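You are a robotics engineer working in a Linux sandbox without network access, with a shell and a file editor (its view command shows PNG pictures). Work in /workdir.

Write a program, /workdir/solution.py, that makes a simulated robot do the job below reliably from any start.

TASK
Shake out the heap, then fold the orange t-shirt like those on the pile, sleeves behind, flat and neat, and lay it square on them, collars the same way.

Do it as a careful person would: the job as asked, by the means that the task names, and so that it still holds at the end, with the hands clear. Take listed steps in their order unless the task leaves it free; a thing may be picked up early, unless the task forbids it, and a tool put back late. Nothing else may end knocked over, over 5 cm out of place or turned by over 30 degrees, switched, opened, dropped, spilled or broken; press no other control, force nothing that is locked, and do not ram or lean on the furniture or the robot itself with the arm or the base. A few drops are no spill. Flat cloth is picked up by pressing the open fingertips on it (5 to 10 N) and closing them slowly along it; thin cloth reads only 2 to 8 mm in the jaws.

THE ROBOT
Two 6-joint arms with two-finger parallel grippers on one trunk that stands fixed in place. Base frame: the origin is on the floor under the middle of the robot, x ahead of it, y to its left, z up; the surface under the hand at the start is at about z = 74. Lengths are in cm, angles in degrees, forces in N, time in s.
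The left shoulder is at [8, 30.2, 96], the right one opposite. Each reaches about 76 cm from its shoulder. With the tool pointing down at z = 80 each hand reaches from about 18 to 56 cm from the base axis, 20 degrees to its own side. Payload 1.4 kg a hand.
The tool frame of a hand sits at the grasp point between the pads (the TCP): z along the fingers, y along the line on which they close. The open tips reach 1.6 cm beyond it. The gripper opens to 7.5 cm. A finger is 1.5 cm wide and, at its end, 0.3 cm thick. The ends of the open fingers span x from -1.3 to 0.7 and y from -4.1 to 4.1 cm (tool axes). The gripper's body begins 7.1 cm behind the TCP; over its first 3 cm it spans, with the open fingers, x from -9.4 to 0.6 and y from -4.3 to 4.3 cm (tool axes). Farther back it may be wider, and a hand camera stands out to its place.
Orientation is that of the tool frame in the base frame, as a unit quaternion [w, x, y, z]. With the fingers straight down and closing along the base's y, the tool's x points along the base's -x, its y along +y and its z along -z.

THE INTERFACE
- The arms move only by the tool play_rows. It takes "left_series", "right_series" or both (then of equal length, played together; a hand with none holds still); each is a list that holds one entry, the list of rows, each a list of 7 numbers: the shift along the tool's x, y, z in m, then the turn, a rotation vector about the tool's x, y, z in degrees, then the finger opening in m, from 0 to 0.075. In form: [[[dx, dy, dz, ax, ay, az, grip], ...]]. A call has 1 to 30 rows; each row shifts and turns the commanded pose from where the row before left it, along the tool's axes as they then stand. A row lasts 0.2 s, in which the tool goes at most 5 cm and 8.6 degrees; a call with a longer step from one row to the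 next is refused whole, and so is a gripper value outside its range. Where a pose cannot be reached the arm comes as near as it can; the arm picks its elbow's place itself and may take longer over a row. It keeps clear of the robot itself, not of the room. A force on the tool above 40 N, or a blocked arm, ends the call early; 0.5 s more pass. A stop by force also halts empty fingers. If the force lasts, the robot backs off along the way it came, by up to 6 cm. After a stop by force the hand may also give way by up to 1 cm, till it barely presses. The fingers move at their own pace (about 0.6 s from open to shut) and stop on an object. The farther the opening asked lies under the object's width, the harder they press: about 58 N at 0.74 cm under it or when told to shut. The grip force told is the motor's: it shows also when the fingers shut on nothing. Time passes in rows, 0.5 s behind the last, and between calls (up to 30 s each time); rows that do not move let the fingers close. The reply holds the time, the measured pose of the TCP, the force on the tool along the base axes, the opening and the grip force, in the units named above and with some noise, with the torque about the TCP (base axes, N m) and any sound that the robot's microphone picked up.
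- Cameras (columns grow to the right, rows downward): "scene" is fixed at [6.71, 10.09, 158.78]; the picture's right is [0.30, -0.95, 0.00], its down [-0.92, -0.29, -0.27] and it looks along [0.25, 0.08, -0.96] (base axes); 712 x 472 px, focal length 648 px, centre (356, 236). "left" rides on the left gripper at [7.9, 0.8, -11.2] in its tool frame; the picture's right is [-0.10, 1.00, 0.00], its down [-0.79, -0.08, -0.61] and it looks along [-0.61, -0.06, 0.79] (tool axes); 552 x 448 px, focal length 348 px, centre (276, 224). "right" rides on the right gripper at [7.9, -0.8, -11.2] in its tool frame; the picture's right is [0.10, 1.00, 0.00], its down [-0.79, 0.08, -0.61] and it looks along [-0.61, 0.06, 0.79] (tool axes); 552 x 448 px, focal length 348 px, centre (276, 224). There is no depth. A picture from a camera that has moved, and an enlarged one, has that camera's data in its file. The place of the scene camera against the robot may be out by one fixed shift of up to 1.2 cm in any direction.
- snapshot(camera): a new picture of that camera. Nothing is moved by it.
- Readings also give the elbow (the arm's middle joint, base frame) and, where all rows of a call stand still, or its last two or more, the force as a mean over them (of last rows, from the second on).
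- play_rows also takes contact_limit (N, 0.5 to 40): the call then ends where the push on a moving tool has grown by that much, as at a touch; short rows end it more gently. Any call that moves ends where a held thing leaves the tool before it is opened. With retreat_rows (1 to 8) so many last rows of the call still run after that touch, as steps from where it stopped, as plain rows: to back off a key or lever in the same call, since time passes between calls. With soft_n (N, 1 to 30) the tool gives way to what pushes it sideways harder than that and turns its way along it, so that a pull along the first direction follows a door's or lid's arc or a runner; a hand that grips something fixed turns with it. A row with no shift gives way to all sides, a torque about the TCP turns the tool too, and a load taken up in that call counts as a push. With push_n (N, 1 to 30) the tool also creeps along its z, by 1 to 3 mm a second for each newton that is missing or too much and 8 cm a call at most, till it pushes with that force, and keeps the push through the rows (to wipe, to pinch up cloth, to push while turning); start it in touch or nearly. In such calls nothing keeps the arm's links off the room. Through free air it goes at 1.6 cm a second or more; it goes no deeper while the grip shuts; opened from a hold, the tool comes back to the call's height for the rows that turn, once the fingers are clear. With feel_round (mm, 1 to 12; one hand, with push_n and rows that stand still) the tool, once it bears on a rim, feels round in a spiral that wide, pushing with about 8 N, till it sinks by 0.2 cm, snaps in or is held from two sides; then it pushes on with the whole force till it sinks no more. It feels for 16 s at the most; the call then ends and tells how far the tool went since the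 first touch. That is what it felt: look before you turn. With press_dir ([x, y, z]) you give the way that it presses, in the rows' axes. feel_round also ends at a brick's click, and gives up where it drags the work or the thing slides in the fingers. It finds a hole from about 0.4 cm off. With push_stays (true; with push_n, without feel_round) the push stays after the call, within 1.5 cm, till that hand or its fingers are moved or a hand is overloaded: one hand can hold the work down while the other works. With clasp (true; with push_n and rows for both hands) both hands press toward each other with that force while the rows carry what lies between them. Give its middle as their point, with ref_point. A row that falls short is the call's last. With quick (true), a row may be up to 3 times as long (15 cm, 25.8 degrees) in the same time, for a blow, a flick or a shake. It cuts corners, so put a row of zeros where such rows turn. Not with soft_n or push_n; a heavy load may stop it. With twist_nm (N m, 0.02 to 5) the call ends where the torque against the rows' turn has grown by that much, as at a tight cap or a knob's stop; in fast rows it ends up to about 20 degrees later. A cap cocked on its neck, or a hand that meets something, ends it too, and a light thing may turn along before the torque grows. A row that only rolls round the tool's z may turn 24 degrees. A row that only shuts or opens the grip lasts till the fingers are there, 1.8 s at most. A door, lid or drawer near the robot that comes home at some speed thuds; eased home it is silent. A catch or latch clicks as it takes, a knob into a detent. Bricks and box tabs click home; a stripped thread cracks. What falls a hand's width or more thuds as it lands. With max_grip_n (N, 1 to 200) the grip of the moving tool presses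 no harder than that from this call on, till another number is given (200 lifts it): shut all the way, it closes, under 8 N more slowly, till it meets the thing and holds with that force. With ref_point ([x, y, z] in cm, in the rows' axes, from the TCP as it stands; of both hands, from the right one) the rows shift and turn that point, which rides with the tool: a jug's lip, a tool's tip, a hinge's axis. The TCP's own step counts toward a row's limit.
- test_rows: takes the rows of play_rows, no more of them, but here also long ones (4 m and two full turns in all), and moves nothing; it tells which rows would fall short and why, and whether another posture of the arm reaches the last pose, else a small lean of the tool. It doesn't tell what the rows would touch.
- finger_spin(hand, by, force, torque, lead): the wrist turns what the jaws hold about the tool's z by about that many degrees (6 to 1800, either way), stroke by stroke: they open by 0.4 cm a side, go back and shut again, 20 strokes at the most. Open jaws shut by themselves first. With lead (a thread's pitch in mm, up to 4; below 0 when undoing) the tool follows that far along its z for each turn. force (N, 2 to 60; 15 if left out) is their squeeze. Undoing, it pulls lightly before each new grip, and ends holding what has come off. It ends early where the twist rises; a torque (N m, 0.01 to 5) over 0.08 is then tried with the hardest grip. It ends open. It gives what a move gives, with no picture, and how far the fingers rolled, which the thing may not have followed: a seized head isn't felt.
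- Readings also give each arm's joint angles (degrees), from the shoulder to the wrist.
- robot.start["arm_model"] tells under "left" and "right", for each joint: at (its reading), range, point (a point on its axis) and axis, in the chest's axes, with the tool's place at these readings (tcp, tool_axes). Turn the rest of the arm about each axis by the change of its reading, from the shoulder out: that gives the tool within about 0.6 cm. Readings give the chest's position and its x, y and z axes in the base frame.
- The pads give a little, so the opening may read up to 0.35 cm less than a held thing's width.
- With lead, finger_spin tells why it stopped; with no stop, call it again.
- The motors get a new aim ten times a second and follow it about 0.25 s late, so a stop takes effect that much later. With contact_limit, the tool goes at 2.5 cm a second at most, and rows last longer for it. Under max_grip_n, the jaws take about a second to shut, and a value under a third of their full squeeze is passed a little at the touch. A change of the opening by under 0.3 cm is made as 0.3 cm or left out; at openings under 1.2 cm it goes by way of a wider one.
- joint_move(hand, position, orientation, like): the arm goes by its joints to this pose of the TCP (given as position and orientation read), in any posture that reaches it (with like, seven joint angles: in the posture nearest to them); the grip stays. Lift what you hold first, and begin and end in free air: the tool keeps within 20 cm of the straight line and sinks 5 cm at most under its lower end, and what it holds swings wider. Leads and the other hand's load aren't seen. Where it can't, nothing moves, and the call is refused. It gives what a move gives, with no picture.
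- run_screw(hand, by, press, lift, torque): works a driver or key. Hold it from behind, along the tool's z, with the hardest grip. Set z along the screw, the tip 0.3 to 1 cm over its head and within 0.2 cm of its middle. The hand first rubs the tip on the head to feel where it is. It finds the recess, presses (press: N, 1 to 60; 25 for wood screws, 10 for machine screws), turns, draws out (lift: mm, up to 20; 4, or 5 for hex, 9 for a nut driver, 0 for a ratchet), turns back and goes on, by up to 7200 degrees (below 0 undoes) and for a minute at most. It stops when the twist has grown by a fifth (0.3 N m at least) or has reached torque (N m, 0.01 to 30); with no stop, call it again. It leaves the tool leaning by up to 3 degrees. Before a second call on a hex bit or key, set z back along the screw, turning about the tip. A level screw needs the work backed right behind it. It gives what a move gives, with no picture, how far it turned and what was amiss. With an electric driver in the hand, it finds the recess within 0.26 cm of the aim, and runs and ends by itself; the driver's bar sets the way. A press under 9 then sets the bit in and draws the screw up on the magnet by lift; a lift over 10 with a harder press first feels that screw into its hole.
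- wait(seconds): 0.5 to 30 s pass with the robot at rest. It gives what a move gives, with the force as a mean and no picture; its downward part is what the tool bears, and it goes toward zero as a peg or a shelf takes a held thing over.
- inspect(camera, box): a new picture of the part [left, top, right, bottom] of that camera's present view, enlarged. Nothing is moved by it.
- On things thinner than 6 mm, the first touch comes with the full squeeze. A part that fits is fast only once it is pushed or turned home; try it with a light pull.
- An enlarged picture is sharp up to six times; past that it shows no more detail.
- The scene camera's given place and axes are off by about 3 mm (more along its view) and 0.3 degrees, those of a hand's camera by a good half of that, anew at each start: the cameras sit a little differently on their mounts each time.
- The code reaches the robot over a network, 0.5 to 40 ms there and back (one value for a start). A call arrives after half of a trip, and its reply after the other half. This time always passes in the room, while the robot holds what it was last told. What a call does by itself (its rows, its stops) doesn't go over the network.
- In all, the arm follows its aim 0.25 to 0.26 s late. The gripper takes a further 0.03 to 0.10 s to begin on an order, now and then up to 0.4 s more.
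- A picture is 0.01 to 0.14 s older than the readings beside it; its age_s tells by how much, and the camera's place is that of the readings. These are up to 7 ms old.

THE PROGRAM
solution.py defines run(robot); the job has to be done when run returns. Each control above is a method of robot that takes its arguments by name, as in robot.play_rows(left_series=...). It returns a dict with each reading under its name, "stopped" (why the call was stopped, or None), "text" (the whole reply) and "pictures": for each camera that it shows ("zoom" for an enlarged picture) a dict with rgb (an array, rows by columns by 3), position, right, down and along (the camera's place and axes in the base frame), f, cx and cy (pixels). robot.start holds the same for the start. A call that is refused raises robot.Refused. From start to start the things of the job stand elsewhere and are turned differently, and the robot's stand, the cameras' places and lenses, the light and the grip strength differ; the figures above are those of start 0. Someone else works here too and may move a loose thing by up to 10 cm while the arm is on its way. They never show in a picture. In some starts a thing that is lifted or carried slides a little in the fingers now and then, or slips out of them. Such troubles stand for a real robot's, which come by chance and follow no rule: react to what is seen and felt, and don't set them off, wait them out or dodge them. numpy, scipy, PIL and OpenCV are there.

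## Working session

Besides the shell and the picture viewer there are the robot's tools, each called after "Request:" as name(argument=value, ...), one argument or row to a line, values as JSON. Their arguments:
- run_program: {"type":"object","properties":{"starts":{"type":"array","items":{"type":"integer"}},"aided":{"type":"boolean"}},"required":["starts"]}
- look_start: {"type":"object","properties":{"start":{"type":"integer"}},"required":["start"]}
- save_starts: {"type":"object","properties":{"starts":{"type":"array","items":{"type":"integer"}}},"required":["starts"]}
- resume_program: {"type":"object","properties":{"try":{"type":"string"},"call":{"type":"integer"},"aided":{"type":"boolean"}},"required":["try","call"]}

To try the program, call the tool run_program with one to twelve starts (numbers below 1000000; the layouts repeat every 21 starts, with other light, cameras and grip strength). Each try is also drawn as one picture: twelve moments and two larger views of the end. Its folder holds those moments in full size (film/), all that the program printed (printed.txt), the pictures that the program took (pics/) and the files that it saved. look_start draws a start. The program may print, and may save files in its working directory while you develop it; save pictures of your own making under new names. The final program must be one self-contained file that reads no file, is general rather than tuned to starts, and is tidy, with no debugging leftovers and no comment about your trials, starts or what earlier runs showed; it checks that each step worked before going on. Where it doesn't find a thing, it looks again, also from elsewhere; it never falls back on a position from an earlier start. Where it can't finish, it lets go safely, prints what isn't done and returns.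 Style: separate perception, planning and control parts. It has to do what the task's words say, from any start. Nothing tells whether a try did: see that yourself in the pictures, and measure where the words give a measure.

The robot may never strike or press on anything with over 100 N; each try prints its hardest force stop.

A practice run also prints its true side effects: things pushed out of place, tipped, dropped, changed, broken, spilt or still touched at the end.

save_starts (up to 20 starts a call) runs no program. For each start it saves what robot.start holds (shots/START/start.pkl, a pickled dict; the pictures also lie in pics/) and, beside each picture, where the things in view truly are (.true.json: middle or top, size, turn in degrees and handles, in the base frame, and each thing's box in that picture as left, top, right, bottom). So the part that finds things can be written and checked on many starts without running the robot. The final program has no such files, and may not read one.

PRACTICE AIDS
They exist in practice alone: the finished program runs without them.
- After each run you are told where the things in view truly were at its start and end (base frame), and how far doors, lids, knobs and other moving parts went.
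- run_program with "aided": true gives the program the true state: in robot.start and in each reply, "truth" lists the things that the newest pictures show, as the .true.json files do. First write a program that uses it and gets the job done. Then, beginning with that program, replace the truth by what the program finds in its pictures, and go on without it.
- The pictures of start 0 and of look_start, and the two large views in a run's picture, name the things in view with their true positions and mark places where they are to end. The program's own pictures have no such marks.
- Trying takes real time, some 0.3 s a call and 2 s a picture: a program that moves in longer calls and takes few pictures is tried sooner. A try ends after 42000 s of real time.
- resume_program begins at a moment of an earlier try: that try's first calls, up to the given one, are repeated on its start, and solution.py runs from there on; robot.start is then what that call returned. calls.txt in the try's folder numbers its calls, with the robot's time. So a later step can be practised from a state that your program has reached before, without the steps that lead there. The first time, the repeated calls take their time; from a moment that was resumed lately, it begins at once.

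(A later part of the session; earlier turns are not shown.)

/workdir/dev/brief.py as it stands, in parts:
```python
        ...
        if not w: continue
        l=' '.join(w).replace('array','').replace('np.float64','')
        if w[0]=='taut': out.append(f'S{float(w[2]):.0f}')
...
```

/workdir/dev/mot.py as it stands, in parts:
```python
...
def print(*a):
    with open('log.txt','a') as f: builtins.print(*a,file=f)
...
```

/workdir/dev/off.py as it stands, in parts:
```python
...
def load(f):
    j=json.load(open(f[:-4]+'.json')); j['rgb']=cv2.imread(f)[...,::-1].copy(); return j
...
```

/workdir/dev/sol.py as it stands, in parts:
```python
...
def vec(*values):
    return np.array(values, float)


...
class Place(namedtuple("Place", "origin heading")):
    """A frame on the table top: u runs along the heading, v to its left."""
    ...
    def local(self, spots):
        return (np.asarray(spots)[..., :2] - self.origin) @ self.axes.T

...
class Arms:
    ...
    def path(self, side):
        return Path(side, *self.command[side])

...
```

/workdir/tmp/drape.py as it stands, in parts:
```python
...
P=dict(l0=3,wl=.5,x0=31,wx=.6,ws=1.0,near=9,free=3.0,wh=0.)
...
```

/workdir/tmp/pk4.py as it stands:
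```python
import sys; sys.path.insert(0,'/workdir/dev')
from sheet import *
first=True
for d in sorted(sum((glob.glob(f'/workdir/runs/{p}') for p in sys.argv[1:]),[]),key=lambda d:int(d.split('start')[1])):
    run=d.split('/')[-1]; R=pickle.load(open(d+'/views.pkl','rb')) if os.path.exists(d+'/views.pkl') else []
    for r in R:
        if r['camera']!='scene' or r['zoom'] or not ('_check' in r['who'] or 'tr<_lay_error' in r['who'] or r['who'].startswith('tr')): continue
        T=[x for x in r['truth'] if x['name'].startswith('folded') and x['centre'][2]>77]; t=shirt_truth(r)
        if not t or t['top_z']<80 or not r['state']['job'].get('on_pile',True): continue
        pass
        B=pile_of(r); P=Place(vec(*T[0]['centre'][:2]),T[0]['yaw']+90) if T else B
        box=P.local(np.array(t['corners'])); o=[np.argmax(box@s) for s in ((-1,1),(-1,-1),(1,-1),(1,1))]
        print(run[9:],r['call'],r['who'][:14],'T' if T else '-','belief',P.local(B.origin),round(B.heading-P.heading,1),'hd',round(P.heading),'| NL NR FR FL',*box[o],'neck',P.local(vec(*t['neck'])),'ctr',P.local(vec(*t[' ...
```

```bash
cd /workdir; python3 tmp/pk4.py '054_start*' 2>&1 | cut -c1-300; ls runs/054_start101 runs/054_start101/film; cat dev/t_all.py; cat dev/hooks.py
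```

```text
101 493 tr<_lay_error< T belief [0.1 0.1] -0.9 hd -27 | NL NR FR FL [-20.  13.] [-18.7 -14.4] [ 12.4 -14.4] [11.1 13.4] neck [14.  -1.2] ctr [-4.3 -2.2] 85.8
101 496 tr<_check<fold - belief [0. 0.] 0.0 hd -28 | NL NR FR FL [-20.4  12.7] [-19.1 -16.5] [ 12.7 -15.7] [10.8 13.6] neck [13.9 -0.9] ctr [-4.4 -2.5] 83.7
101 497 look<check_pac - belief [0. 0.] 0.0 hd -28 | NL NR FR FL [-20.4  12.7] [-19.1 -16.5] [ 12.7 -15.7] [10.8 13.6] neck [13.9 -0.9] ctr [-4.4 -2.5] 83.7
101 523 tr T belief [0.2 0.3] 0.9 hd -7 | NL NR FR FL [-20.1  13.2] [-19.4 -16.2] [ 12.5 -15.9] [11.1 13.5] neck [13.9 -1.1] ctr [-4.4 -2.4] 83.7
102 296 tr<_lay_error< T belief [ 0.4 -0.2] -1.2 hd -12 | NL NR FR FL [-17.6  12.4] [-16.4 -16.2] [ 13.2 -13.4] [13.8 12.1] neck [14.  -2.1] ctr [-2.9 -3.1] 83.9
102 299 tr<_check<fold - belief [0. 0.] 0.0 hd -13 | NL NR FR FL [-18.3  12.3] [-18.2 -16. ] [ 12.3 -14.4] [13.1 12.6] neck [13.6 -1.7] ctr [-3.4 -3. ] 83.5
102 300 look<check_pac - belief [0. 0.] 0.0 hd -13 | NL NR FR FL [-18.3  12.3] [-18.2 -16. ] [ 12.3 -14.4] [13.1 12.6] neck [13.6 -1.7] ctr [-3.4 -3. ] 83.5
103 245 tr<_lay_error< T belief [-0.3  0.6] -1.7 hd -7 | NL NR FR FL [-21.1  14.2] [-20.1 -10.4] [ 12.3 -14.2] [12.5 12.1] neck [14.8 -0.5] ctr [-3.9 -1. ] 84.1
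103 252 tr<_lay_error< T belief [-0.3  0.6] -1.7 hd -7 | NL NR FR FL [-18.1  12.6] [-18.2 -10.9] [ 14.4 -14. ] [14.6 12.4] neck [16.8 -0.3] ctr [-1.6 -1.1] 84.0
103 255 tr<_check<fold - belief [0. 0.] 0.0 hd -9 | NL NR FR FL [-18.2  11.6] [-16.7 -12.2] [ 15.4 -14.6] [14.5 12.3] neck [17.  -0.3] ctr [-1.4 -1.7] 83.9
103 256 look<check_pac - belief [0. 0.] 0.0 hd -9 | NL NR FR FL [-18.2  11.6] [-16.7 -12.2] [ 15.4 -14.6] [14.5 12.3] neck [17.  -0.3] ctr [-1.4 -1.7] 83.9
103 290 tr T belief [0.2 0.6] -1.8 hd 28 | NL NR FR FL [-18.3  12.4] [-17.2 -11.3] [ 14.8 -14.3] [14.4 12.6] neck [16.7  0.1] ctr [-1.7 -1. ] 83.9
107 524 tr<_lay_error< T belief [-1.  -0.3] -0.7 hd -32 | NL NR FR FL [-21.5  13.5] [-17.4 -13.3] [ 11.4 -14.7] [11.8 12.3] neck [14.4  0.3] ctr [-4.3 -2.3] 84.6
107 527 tr<_check<fold - belief [0. 0.] 0.0 hd -33 | NL NR FR FL [-20.6  13.8] [-16.5 -12.8] [ 12.9 -14.5] [12.6 12.9] neck [15.6  0.9] ctr [-3.2 -2. ] 83.9
107 528 look<check_pac - belief [0. 0.] 0.0 hd -33 | NL NR FR FL [-20.6  13.8] [-16.5 -12.8] [ 12.9 -14.5] [12.6 12.9] neck [15.6  0.9] ctr [-3.2 -2. ] 83.9
107 567 tr T belief [-1.1 -0.4] -1.6 hd -7 | NL NR FR FL [-21.5  13.5] [-16.5 -14.1] [ 13.6 -12.8] [11.9 12.3] neck [14.6  0.3] ctr [-4.3 -2.4] 83.9
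109 180 tr<_lay_error< T belief [-0.2 -0.7] 0.1 hd -36 | NL NR FR FL [-19.4  12. ] [-16. -18.] [ 12.7 -15.3] [12.9 12.2] neck [14.6 -2.1] ctr [-3.5 -2.2] 84.8
109 183 tr<_check<fold - belief [0. 0.] 0.0 hd -36 | NL NR FR FL [-19.3  12.7] [-18.5 -15.8] [ 12.1 -16.6] [13.1 13. ] neck [15.  -1.2] ctr [-3.2 -1.6] 83.1
109 184 look<check_pac - belief [0. 0.] 0.0 hd -36 | NL NR FR FL [-19.3  12.7] [-18.5 -15.8] [ 12.1 -16.6] [13.1 13. ] neck [15.  -1.2] ctr [-3.2 -1.6] 83.1
109 236 tr T belief [ 0.1 -0.7] 1.0 hd -15 | NL NR FR FL [-19.5  12.1] [-18.8 -16.4] [ 11.9 -17.2] [12.9 12.4] neck [14.9 -1.8] ctr [-3.3 -2.2] 83.1
111 384 tr<_lay_error< T belief [0.4 0.6] -1.3 hd -30 | NL NR FR FL [-16.1  15.1] [-17.1 -11.5] [ 14.3 -13.7] [15.5 13.3] neck [16.2 -2.3] ctr [-1.  -1.2] 84.8
111 387 tr<_check<fold - belief [0. 0.] 0.0 hd -31 | NL NR FR FL [-16.8  14.1] [-17.2 -13.4] [ 15.  -14.3] [14.8 13.2] neck [16.  -2.3] ctr [-1.3 -1.9] 83.1
111 388 look<check_pac - belief [0. 0.] 0.0 hd -31 | NL NR FR FL [-16.8  14.1] [-17.2 -13.4] [ 15.  -14.3] [14.8 13.2] neck [16.  -2.3] ctr [-1.3 -1.9] 83.1
111 440 tr T belief [0.6 0.8] -1.9 hd -9 | NL NR FR FL [-16.1  15.2] [-17.2 -12.3] [ 14.9 -14.1] [15.5 13.4] neck [16.2 -2.2] ctr [-1.  -1.3] 83.1
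runs/054_start101:
calls.txt
ck.pkl
film
film.png
log.txt
pics
printed.txt
solution.py
views.pkl

runs/054_start101/film:
00_0s.png
01_70s.png
02_161s.png
03_261s.png
04_371s.png
05_486s.png
06_582s.png
07_660s.png
08_751s.png
09_776s.png
10_809s.png
11_838s.png
TIME_ALLOWED = 950.0
_le = Job.lay_error
def _lay_error(self):
    e = _le(self); tr(self, None, tag='laid'); return e
Job.lay_error = _lay_error
_cp = Job.check_packet
def _check(self, slack):
    self.park(); tr(self, None, tag='free'); _cp(self, slack)
Job.check_packet = _check
_Job = Job
def go(robot):
    global Job
    job = make_job(robot); _D['limit'] = TIME_ALLOWED + 300
    Job = lambda robot: job
    _run(robot); tr(job, None, tag='end')
# ---- development only
import time as _time, pickle as _pickle, sys as _sys, os as _os, glob as _glob, traceback as _tb
np.set_printoptions(suppress=True, precision=1, linewidth=250)
_D = {'t': _time.time(), 'calls': 0, 'job': None, 'ck': [], 'views': [], 'truth': None}
def log(*a):
    with open('log.txt', 'a') as f: print(*a, file=f)
def _who():
    f = _sys._getframe(2); names = []
    while f and f.f_code.co_name not in ('run', 'go'):
        if f.f_code.co_name not in ('play', 'follow', '<listcomp>', '<genexpr>', '_view', 'glance'): names.append(f.f_code.co_name)
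        f = f.f_back
    return '<'.join(names[:3])
def _truth(r):
    out = ''
    for t in r.get('truth') or []:
        if t['name'] == 'orange t-shirt' and _os.environ.get('NOT'): pass
        elif t['name'] == 'orange t-shirt': out += f" T {t['own_corners']} neck {t['neck']} open {t['lies_open']} top {t['top_z']}"
        elif t['name'].startswith(('folded', 'shirt board')): out += f" P{t['centre'][2]:.0f} {t['centre'][:2]} {t['yaw'] + 90}"
    return out
class TimeUp(BaseException): pass
class Spy:
    def __init__(s, robot): s.r = robot; s.start = robot.start; s.Refused = robot.Refused
    def __getattr__(s, name):
        def call(**kw):
            if _D.get('last', {}).get('clock', 0) > _D.get('limit', 1e9): raise TimeUp()
            _D['calls'] += 1; r = getattr(s.r, name)(**kw); _D['last'] = r
            return r
        return call
def _state(job):
    return {'command': dict(job.arms.command), 'woods': dict(job.eyes.wood_colours),
            'job': {k: (('Place', v.origin, v.heading) if isinstance(v, Place) else v) for k, v in job.__dict__.items() if k not in ('arms', 'eyes')}}
def note(kind, *a):
    if kind == 'check':
        b, poses, first = a; n = len(next(iter(poses.values()))[first:first + 30])
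        for side, steps in poses.items():
            P = np.array([s[0] for s in steps[first:first + n]]); m = margins(side, P, np.array([s[1] for s in steps[first:first + n]])); m[P[:, 2] < 77.5, -1] = 0
            if m.min() < -3.5: k = m.min(1).argmin(); log('WARN reach', _who(), side, P[k], m[k].argmin(), round(m.min(), 1))
        cl = min(clearance(*[(poses[s][k] if s in poses else b.command[s])[:2] for s in SIDES]) for k in range(first, first + n))
        if cl < 2: log('WARN clearance', _who(), round(cl, 1))
    elif kind == 'moved':
        b, poses = a; r = b.state; out = f"#{_D['calls']} [{_who()}] {_time.time() - _D['t']:.0f}s t={r['clock']}"; _D['t'] = _time.time()
        for s in poses:
            p, R = b.pose(s); out += f" | {s[0]} {p} e{p - b.command[s][0]} {angle_between(R, b.command[s][1]):.0f}d F{np.round(r[s + '_wrist_force']).astype(int)} g{b.gap(s)}"
        for l in r['text'].split('\n'):
            if l and not (l.startswith(('left_', 'right_', 'chest', 'clock')) or 'joints allow' in l): out += '\n    ! ' + l
        log(out)
        if _D['job']:
            _D['ck'].append((r['clock'], list(r['left_position']) + list(r['right_position']), _state(_D['job']))); _pickle.dump(_D['ck'], open('ck.pkl', 'wb'))
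    elif kind == 'outline': pass
    elif kind == 'hover':
        F = _D['job'].arms.command[a[0]][1]; log('   hover', a[0][0], a[1].spot, f'c{a[1].closing:.0f} yaw {yaw_of(F):.0f} lean {np.degrees(np.arccos(min(1, -F[2, 2]))):.0f} shift', a[2])
        _D['views'][-1]['pinch'] = (tuple(a[1]), a[2]); _pickle.dump(_D['views'], open('views.pkl', 'wb'))
    elif kind == 'step':
        log('   step', round(a[0], 1), *[f"{s[0]} {e}" for s, e in a[1].items()], _truth(_D['job'].arms.robot.snapshot(camera='right')) if 0 else '')
    elif kind == 'view':
        cam, pic, v = a; r = _D['last']
        _D['views'].append({'call': _D['calls'], 'camera': cam, 'zoom': 'zoom' in r['pictures'], 'who': _who(), 'hand': v.hand, 'wood': v.wood_colour, 'truth': r.get('truth'),
                            'poses': {s: _D['job'].arms.pose(s) for s in SIDES}, 'state': _state(_D['job'])})
        _pickle.dump(_D['views'], open('views.pkl', 'wb')); t = _truth(r)
        log(f"#{_D['calls']} see {cam}{'(zoom)' if 'zoom' in r['pictures'] else ''}{t if t != _D['truth'] else ''}"); _D['truth'] = t or _D['truth']
    else:
        log('  ', kind, *[(f'({x.origin[0]:.1f},{x.origin[1]:.1f},{x.heading:.1f})' if isinstance(x, Place) else round(float(x), 2) if isinstance(x, (float, np.floating)) else x) for x in a])
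def make_job(robot, resume=None):
    if resume and LEFT not in robot.start['pictures']: robot.start['pictures'][LEFT] = robot.snapshot(camera=LEFT)['pictures'][LEFT]
    job = _D['job'] = Job(Spy(robot))
    if resume:
        r = robot.start; key = np.array(list(r['left_position']) + list(r['right_position']))
        ck = [c for f in _glob.glob(f'/workdir/runs/{resume}/ck.pkl') for c in _pickle.load(open(f, 'rb'))]
        c = min(ck, key=lambda c: abs(c[0] - r['clock']) + norm(key - c[1])); log('restore', c[0], r['clock'], norm(key - c[1]))
        job.arms.command = c[2]['command']; job.eyes.wood_colours = c[2]['woods']
        job.__dict__.update({k: (Place(*v[1:]) if isinstance(v, tuple) and v[:1] == ('Place',) else v) for k, v in c[2]['job'].items()})
    return job
_run = run
def run(robot):
    try: go(robot)
    except Trouble as e: log('TROUBLE', e)
    except TimeUp: log('TIME UP')
    except Exception: log('CRASH', _tb.format_exc())

def ticket(n):
    for k in range(n):
        try: _os.close(_os.open(f'/workdir/tmp/tk/{k}', _os.O_CREAT | _os.O_EXCL)); return k
        except FileExistsError: pass
    return 0

def tr(job, place, cams=('scene',), tag=''):
    job.eyes.glance(cams[0]); T = _D['last'].get('truth') or []; t = [x for x in T if x['name'] == 'orange t-shirt']
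    P = [x for x in T if x['name'].startswith('folded') and x['centre'][2] > 77]
    if place is None: place = Place(vec(*P[0]['centre'][:2]), P[0]['yaw'] + 90) if P else job.pile
    for t in t: log('   LOCAL', tag, 'own', [np.round(place.local(vec(*c)), 1).tolist() for c in t['own_corners'] + [t['neck']]], 'box', [np.round(place.local(vec(*c)), 1).tolist() for c in t['corners']], t['lies_open'], t['top_z'])
```

View /workdir/runs/054_start101/film.png

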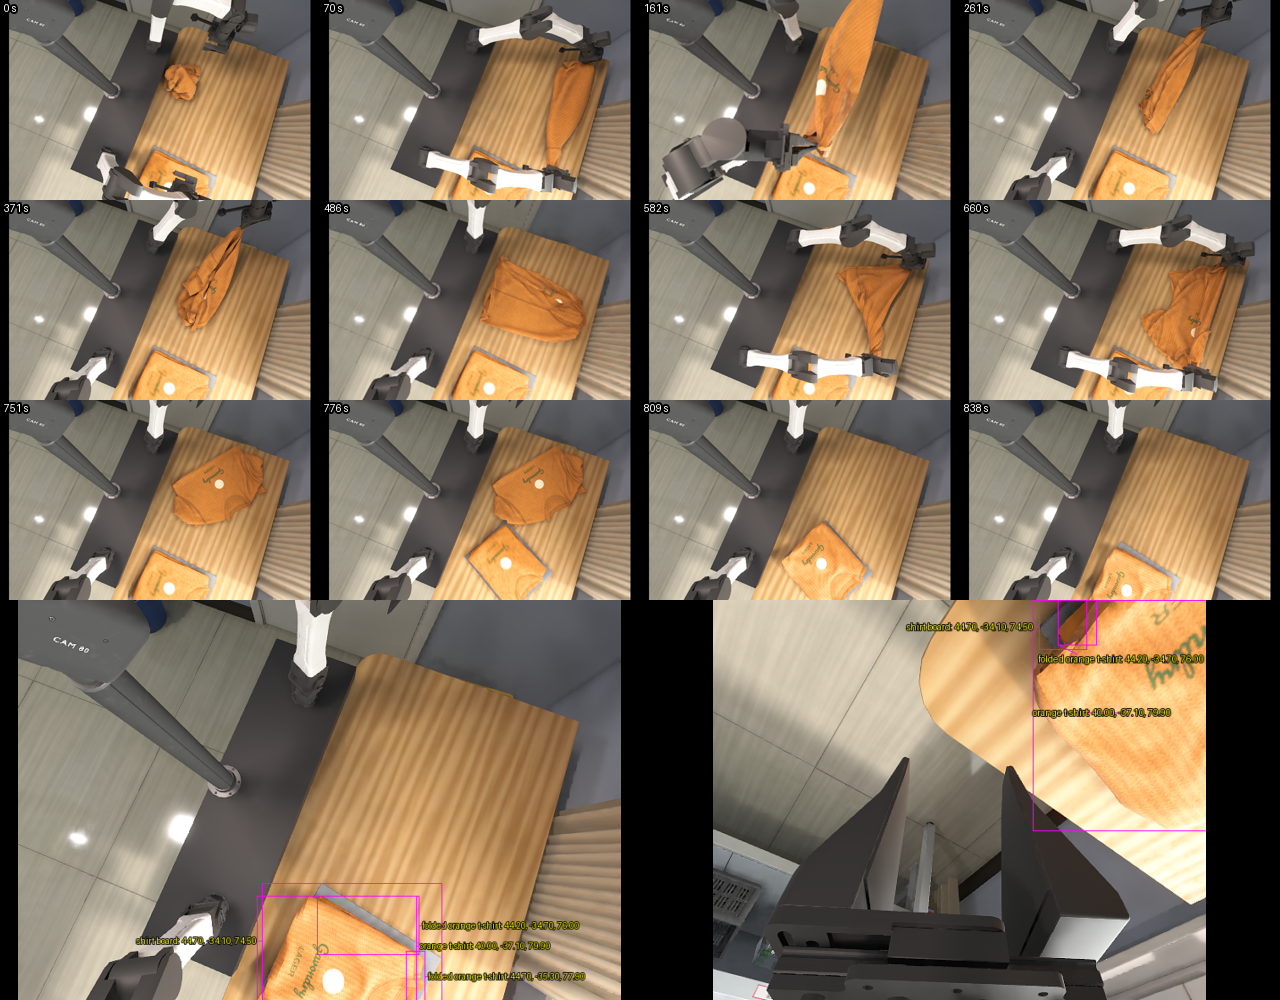

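```bash
cd /workdir; cat src/c_shirt.py; python3 - <<'E'
import pickle,json
V=pickle.load(open('runs/054_start101/views.pkl','rb'))
print(json.dumps([t for t in V[-1]['truth']])[:2500])
E
```

```text
HALO = 0.3  # how far an outline lies outside the cloth's true edge
# The flat shirt's corners, as (distance from the hem, distance to the left of its middle).
HALF_SHIRT = np.array([(0, 0), (0, 23.2), (40, 23.2), (40.5, 26), (54, 33.5), (61.5, 22), (67, 8), (65.5, 0)], float)
SHIRT = np.vstack([HALF_SHIRT, HALF_SHIRT[-2::-1] * (1, -1)])
HEM_ENDS, SLEEVE_TIPS = ({side: HALF_SHIRT[corner] * (1, SIGN[side]) for side in SIDES} for corner in (1, 4))
LIKELY_HOLDS = np.array([*HEM_ENDS.values(), *SLEEVE_TIPS.values(), *SHIRT[6:9]])


def near_edge(views):
    """How far ahead the table begins in front of the robot."""
    points = at_height(np.stack(np.mgrid[8:32:0.5, -8:44:2], -1), TABLE)
    cloth, wood, grey = sum(view.evidence(points) for view in views)
    return np.median(points[np.cumsum(cloth + wood - grey, 0).argmin(0), 0, 0])


def find_dot(views, near, height):
    """The middle of the pale disc that is printed on the shirt's chest, from the first view that shows it near this spot."""
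    offsets = np.stack(np.mgrid[-32:33, -32:33], -1) * 0.5
    points, radius = at_height(near + offsets, height), norm(offsets[22:-22, 22:-22])
    core, whole, ring = (np.float32(part / part.sum()) for part in (radius < 2.4, radius < 3, (radius > 3.5) & (radius < 4.8)))
    for view in views:
        blue, cloth, free = (view.sample(image, points) for image in (np.log(view.rgb[..., 2] + 14), view.cloth, view.free))
        inside, round_it = (cv2.filter2D(blue * free, -1, part) / (cv2.filter2D(free, -1, part) + 1e-3) for part in (core, ring))
        score = ((inside - round_it) * (cv2.filter2D(cloth, -1, ring) > 0.4) * (cv2.filter2D(free, -1, core) > 0.6)
                 * (view.steepness(points) > 0.45) * (norm(offsets) < 11))
        note("dot", score.max(), points.reshape(-1, 3)[score.argmax()])
        if score.max() > 0.55 and cv2.filter2D(free, -1, whole).flat[score.argmax()] > 0.88:
            return points[score > 0.85 * score.max()].mean(0)[:2]
    return None


def knit_heading(view, near, height):
    """The way in which the knit's ribs, and so the shirt's length, run round a place; None if they don't show."""
    offsets = np.stack(np.mgrid[-60:61, -60:61], -1) * 0.2
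    points = at_height(near.origin + offsets, height)
    weight = (cv2.erode(view.sample(view.cloth, points), np.ones((5, 5))) > 0.6) * ramp(norm(offsets), 12, 6)
    shade = view.sample(view.shade, points)
    spectrum = np.abs(np.fft.fft2(np.clip(shade - blur(shade, 4), -0.04, 0.04) * weight, (1024, 1024)))
    headings = near.heading + np.arange(-25, 25.1, 0.5)
    waves = towards(headings + 90)[..., None] / np.arange(1.1, 1.45, 0.02) * 0.2 * 1024
    strength = spectrum[tuple(waves.round().astype(int))].max(1)
    note("knit", headings[strength.argmax()], strength.max() / (np.median(strength) + 1e-9))
    return headings[strength.argmax()] if strength.max() > 4 * np.median(strength) else None


def straight_line(along, across):
    """Offset and slant of the line that most of these points follow, and how far they stray from it."""
    fit = least_squares(lambda p: across - p[0] - p[1] * along, (np.median(across), 0.0), loss="cauchy", f_scale=0.5)
    return fit.x[0], np.degrees(np.arctan(fit.x[1])), np.percentile(np.abs(fit.fun), 85)


class Outline:
    """The patch that the loose shirt covers, seen from above at some height."""

    def __init__(self, views, pile, height=TABLE + 0.6):
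        points, self.views = at_height(GRID, height), views
        cloth, wood, grey = sum(view.evidence(points) * (view.off_pile(points, pile, FOLDED_SIZE + 2.5, BOARD_TOP, PILE_TOP) > 0)
                                for view in views)
        mask = np.uint8((cloth + wood > 0.15) & (blur(cloth - wood - 0.3 * grey, 0.3 / CELL) > 0))
        mask = cv2.morphologyEx(cv2.morphologyEx(mask, cv2.MORPH_OPEN, disc(0.75)), cv2.MORPH_CLOSE, disc(0.75))
        labels, count = ndimage.label(mask)
        sizes = np.bincount(labels[(GRID[..., 0] > 16) & (GRID[..., 0] < 75)], minlength=count + 1)[1:]
        if not count or sizes.max() * CELL ** 2 < 40:
            raise Trouble("the shirt is not in sight")
        mask = ndimage.binary_fill_holes(labels == sizes.argmax() + 1)
        rim = tuple(max(cv2.findContours(np.uint8(mask), cv2.RETR_EXTERNAL, cv2.CHAIN_APPROX_NONE)[0], key=len)[:, 0].T[::-1])
        self.spots, self.rim, self.votes = GRID[mask], GRID[rim], (cloth - wood) / (cloth + wood + 0.1)
        self.by_table = cv2.dilate(np.uint8((wood > 0.15) & ~mask), disc(1.5))[rim] > 0

    def inward(self, spot, radius=6.0):
        """The direction in which the cloth lies from a spot on its rim."""
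        return unit(self.spots[norm(self.spots - spot) < radius].mean(0) - spot)

    def tip(self, direction, near=None):
        """The point of the cloth that juts out farthest in a direction; with near, within a hand's breadth of that."""
        rim = self.rim if near is None else self.rim[norm(self.rim - near) < 9]
        if not len(rim):
            raise Trouble("a corner of the shirt is not where it was put")
        reach = rim @ direction
        front = rim[reach > reach.max() - 0.4]
        return front[norm(front - np.median(front, 0)).argmin()]

    def hem(self):
        """The two ends, left one first, of a straight edge of the hem's length that faces the robot, or None."""
        front = self.rim[self.rim[:, 0] < self.rim[:, 0].min() + 24]
        best, least = None, 1.0
        for slant in range(-30, 31, 5):
            place = Place(vec(0, 0), slant)
            u, v = place.local(front).T
            near = u < u.min() + 9
            left, right = (front[near][(SIGN[side] * 0.8 * v - u)[near].argmax()] for side in SIDES)
            place, width = Place((left + right) / 2, bearing(left - right) - 90), norm(left - right)
            u, v = place.local(self.spots).T
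            edge = np.array([u[np.abs(v - part * width) < 1].min(initial=9) for part in np.linspace(-0.45, 0.45, 15)])
            body = np.mean([np.ptp(v[np.abs(u - depth) < 0.5]) if (np.abs(u - depth) < 0.5).any() else 0 for depth in (5, 10)])
            misfit = max(abs(width - 44) / 7, np.abs(edge).max() / 4.5, abs(body - width) / 8, abs(place.heading) / 25)
            if misfit < least:
                best, least = (left, right), misfit
        note("hem", best, least)
        return best

    def ends(self, place, lines):
        """Where the cloth begins and ends along a place's axis, on lines at these distances to its left."""
        u, v = place.local(self.spots).T
        strips = [u[np.abs(v - line) < 0.5] for line in lines]
        if not all(len(strip) for strip in strips):
            raise Trouble("the shirt does not lie where it was put")
        return np.array([(strip.min() + HALO, strip.max() - HALO) for strip in strips]).T

    def sides(self, place, lines):
        """The cloth's right and left edges on lines across a place's axis."""
        return self.ends(place.moved(angle=90), -np.asarray(lines))

    def body(self, place):
        """For a shirt spread out from this place: its frame at the middle of the hem, and its width if it lies flat."""
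        lines = np.arange(5.0, 33)
        for _ in range(2):
            right, left = self.sides(place, lines)
            offset, slant, _ = straight_line(lines, (left + right) / 2)
            place = place.moved(0, offset, slant)
        hem = self.ends(place, np.linspace(-18, 18, 13))[0]
        right, left = self.sides(place, lines)
        width = np.median((left - right)[-9:])
        note("body", place, width, np.percentile(left - right, 15), np.round(hem, 1), np.round(right[::3], 1), np.round(left[::3], 1))
        flat = -2.6 < width - HEM_WIDTH < 6 and np.percentile(left - right, 15) > HEM_WIDTH - 5 and np.ptp(np.sort(hem)[2:-2]) < 4.5
        return place.moved(np.median(hem), np.median((left + right)[-9:]) / 2), width if flat else None

    def top_half(self, place):
        """For a shirt folded across: its frame, from the fold toward the collar, its length, and its right and left edges."""
        lines = np.linspace(-18, 18, 19)
        offset, slant, stray = straight_line(lines, self.ends(place, lines)[0])
        place = place.moved(offset, 0, -slant)
        right, left = np.median(self.sides(place, np.arange(2.0, 6)), 1)
        far = self.ends(place, lines)[1]
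        note("top", place, stray, right, left, np.round(far, 1))
        return place, far[3:-3].max(), right, left


def shirt_rim(step):
    """Points all round the flat shirt, about this far apart."""
    return np.vstack([np.linspace(a, b, max(1, round(norm(b - a) / step)), endpoint=False) for a, b in zip(SHIRT, SHIRT[1:])])


def draped(points, left, right):
    """Where points of the shirt hang (up, left) from the middle between two that are held, and in which of the two layers."""
    along, offsets = unit(left - right), points - (left + right) / 2
    across, depth = (offsets * along).sum(-1), offsets[..., 1] * along[..., 0] - offsets[..., 0] * along[..., 1]
    beyond = np.maximum(np.abs(across) - norm(left - right) / 2, 0)
    return np.stack([-np.hypot(depth, 0.8 * beyond), across - 0.6 * np.sign(across) * beyond], -1), depth > 0


class Drape:
    """Which two points of its rim the shirt hung from, doubled, before it was laid down with its ridge heading for top.

    The shirt's left is taken to be the side that the left hand holds.
    """

    def __init__(self, outline, top, span):
        cells = GRID[::4, ::4]
        votes = outline.votes[::4, ::4] * (np.abs(cells[..., 0] - 38.5) < 21)
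        behind, holds = np.cumsum(votes[::-1], 0)[::-1], shirt_rim(4)
        left, right = holds[np.array(np.nonzero((holds[:, 1:] >= 0) & (np.abs(norm(holds[:, None] - holds) - span - 5) < 9)))]
        rims = np.round(draped(shirt_rim(0.7), left[:, None], right[:, None])[0]).astype(int)
        fronts = np.zeros((len(left), 101), int)
        np.minimum.at(fronts, (np.arange(len(left))[:, None], rims[..., 1] + 50), rims[..., 0])
        shifts = np.stack(np.mgrid[-14:13, -6:7:2], -1).reshape(-1, 2)
        x, y = np.round(top - cells[0, 0] + shifts).astype(int).T[..., None]
        covered = behind[np.clip(x + fronts[:, None], 0, len(behind) - 1), np.clip(y + np.arange(-50, 51), 0, behind.shape[1] - 1)]
        odd = 0.5 * (norm(left - right) - span - 3) ** 2 + 3 * sum(norm(hold[:, None] - LIKELY_HOLDS).min(1) for hold in (left, right))
        score = covered.sum(-1) - odd[:, None] - shifts ** 2 @ (0.6, 1.0)
        best, shift = np.unravel_index(score.argmax(), score.shape)
        self.held, self.top = {LEFT: left[best], RIGHT: right[best]}, top + shifts[shift]
        self.by_shoulders = min(left[best, 0], right[best, 0]) > 36 and right[best, 1] < 0 < left[best, 1]
        note("drape", left[best], right[best], shifts[shift], self.by_shoulders)

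    def spot(self, points):
        """Where these points of the shirt lie on the table."""
        return self.top + draped(points, *self.held.values())[0]

    def lies_free(self, point):
        """Whether a point of the shirt lies well clear of the other layer."""
        rim = shirt_rim(1)
        other = self.spot(rim[draped(rim, *self.held.values())[1] != draped(point, *self.held.values())[1]])
        return len(other) < 3 or cv2.pointPolygonTest(cv2.convexHull(np.float32(other)), self.spot(point).tolist(), True) < -3
[{"name": "orange t-shirt", "centre": [40.0, -37.1, 79.9], "corners": [[55.2, -52.6, 78.9], [57.4, -23.3, 80.0], [26.4, -19.8, 80.4], [23.5, -49.0, 83.7]], "top_z": 83.7, "own_corners": [[54.4, -31.9, 79.1], [52.1, -47.2, 79.5], [47.1, -37.7, 79.4], [42.0, -39.1, 79.0]], "lies_open": 0.31, "neck": [58.4, -38.1, 79.1]}, {"name": "folded orange t-shirt", "centre": [44.7, -35.3, 77.9], "size": [28.6, 37.2, 2.0], "yaw": -97.0, "tilt": 0, "foot_top_z": [77.0, 78.9]}, {"name": "folded orange t-shirt", "centre": [44.2, -34.7, 76.0], "size": [28.6, 37.2, 2.0], "yaw": -100.0, "tilt": 0, "foot_top_z": [75.0, 77.0]}, {"name": "shirt board", "centre": [44.7, -34.1, 74.5], "size": [31.0, 38.0, 1.0], "yaw": -100.0, "tilt": 0, "foot_top_z": [74.0, 75.0]}]
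```

```bash
cd /workdir; python3 - <<'E'
import pickle,glob,sys
sys.path.insert(0,'dev')
from off import *
for d in sorted(glob.glob('runs/05[0-4]_start*')):
    try: V=pickle.load(open(d+'/views.pkl','rb'))
    except Exception as e: continue
    V=[v for v in V if v['truth'] and 'check' in v['who']]
    if not V: continue
    v=V[-1]; t=[x for x in v['truth'] if x['name']=='orange t-shirt']; P=[x for x in v['truth'] if x['name'].startswith('folded') and x['centre'][2]>77]
    if not t or not P: continue
    t=t[0]; pl=Place(vec(*P[0]['centre'][:2]),P[0]['yaw']+90)
    print(d[5:],t['top_z'],t['centre'][2],[(*pl.local(vec(*c)).round(0),c[2]) for c in t['corners']].__repr__().replace('np.float64',''),t['lies_open'])
E
ls runs/054_start101/pics | tail -12
```

```text
054_start101 83.7 79.9 [((13.0), (-16.0), 79.0), ((11.0), (14.0), 80.0), ((-20.0), (13.0), 80.4), ((-19.0), (-16.0), 83.7)] 0.32
054_start102 83.5 79.9 [((12.0), (-15.0), 79.8), ((14.0), (12.0), 80.5), ((-18.0), (12.0), 81.6), ((-18.0), (-16.0), 80.4)] 0.3
054_start103 83.9 80.4 [((15.0), (-15.0), 79.5), ((15.0), (12.0), 80.6), ((-18.0), (13.0), 80.8), ((-17.0), (-11.0), 80.6)] 0.3
054_start107 83.9 79.9 [((12.0), (-15.0), 79.6), ((12.0), (12.0), 80.0), ((-22.0), (14.0), 79.7), ((-18.0), (-13.0), 83.9)] 0.31
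054_start109 83.1 79.8 [((12.0), (-17.0), 78.4), ((13.0), (12.0), 80.7), ((-20.0), (12.0), 80.9), ((-19.0), (-17.0), 80.7)] 0.31
054_start111 83.1 80.1 [((15.0), (-14.0), 79.5), ((15.0), (13.0), 79.5), ((-16.0), (15.0), 80.1), ((-17.0), (-12.0), 81.1)] 0.31
536_zoom.json
536_zoom.png
538_right.json
538_right.png
550_scene.json
550_scene.png
551_zoom.json
551_zoom.png
553_right.json
553_right.png
555_scene.json
555_scene.png
```

```bash
cd /workdir; cat tmp/pk5.py; rm -f tmp/m.png; python3 tmp/pk5.py '054_start*'; python3 -c "
from PIL import Image; print(Image.open('/workdir/tmp/m.png').size)"; grep -n "lay_on_pile" runs/054_start109/log.txt | cut -c1-260
```

```text
import sys; sys.path.insert(0,'/workdir/dev')
from sheet import *
ims=[]
for d in sorted(sum((glob.glob(f'/workdir/runs/{p}') for p in sys.argv[1:]),[])):
    run=d.split('/')[-1]; R=run_views(run); k=[i for i,r in enumerate(R) if 'check_packet' in r['who']]
    if not k: continue
    rs=[r for r in R[k[0]:k[0]+9] if not r['zoom'] and r['camera']=='right'][:2]
    for r in rs:
        im=load(r['file'])['rgb'].copy(); cv2.putText(im,run.split('start')[1]+' #%d '%r['call'],(4,14),0,.5,(255,255,255),1); ims.append(im)
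show(ims,4,w=480)
(1920, 1167)
253:#174 [carry<take_side_line<lay_on_pile] 140s t=283.7 | l [ 29.3  28.1 122.3] e[-0.7 -0.2 -1.2] 3d F[ 0  0 -4] g0.43 | r [ 48.6  12.7 119. ] e[ 0.2  0.5 -3.8] 6d F[ 0  0 -3] g0.68
254:#175 [carry<lay_on_pile<fold] 89s t=286.9 | l [ 41.  -12.9 124.2] e[ 0.5 -0.1 -1.1] 2d F[-3  8 -4] g0.42 | r [ 59.7 -28.2 125.5] e[ 0.1 -0.  -0.3] 1d F[-7  1 -6] g0.68
255:#176 [carry<lay_on_pile<fold] 144s t=292.4 | l [ 35.2 -18.  122.5] e[ 1.   0.  -0.4] 3d F[ 3 -4  4] g0.39 | r [ 54.5 -35.3 122.6] e[-0.3  1.5 -0.5] 4d F[-2  3 -3] g0.68
256:#177 [carry<lay_on_pile<fold] 224s t=299.3 | l [ 38.6 -14.2  97.9] e[ 0.7 -0.4  1.8] 3d F[ 1 -1  1] g0.39 | r [ 58.6 -31.4  95.9] e[-0.4  1.3 -0.2] 3d F[4 1 2] g0.66
257:#178 [carry<lay_on_pile<fold] 91s t=301.7 | l [ 29.1 -26.9  84. ] e[ 1.3 -0.2  2. ] 3d F[2 0 2] g0.39 | r [ 48.4 -44.6  82.2] e[-1.   0.7  0.2] 4d F[ 3 -1  1] g0.66
264:#181 [let_go<lay_on_pile<fold] 55s t=303.2 | l [ 28.3 -26.2  87.5] e[ 0.8 -0.2 -1.7] 1d F[ 0  0 -1] g2.98 | r [ 50.1 -45.5  88.4] e[ 0.8 -0.1 -0.9] 1d F[2 0 0] g2.95
```

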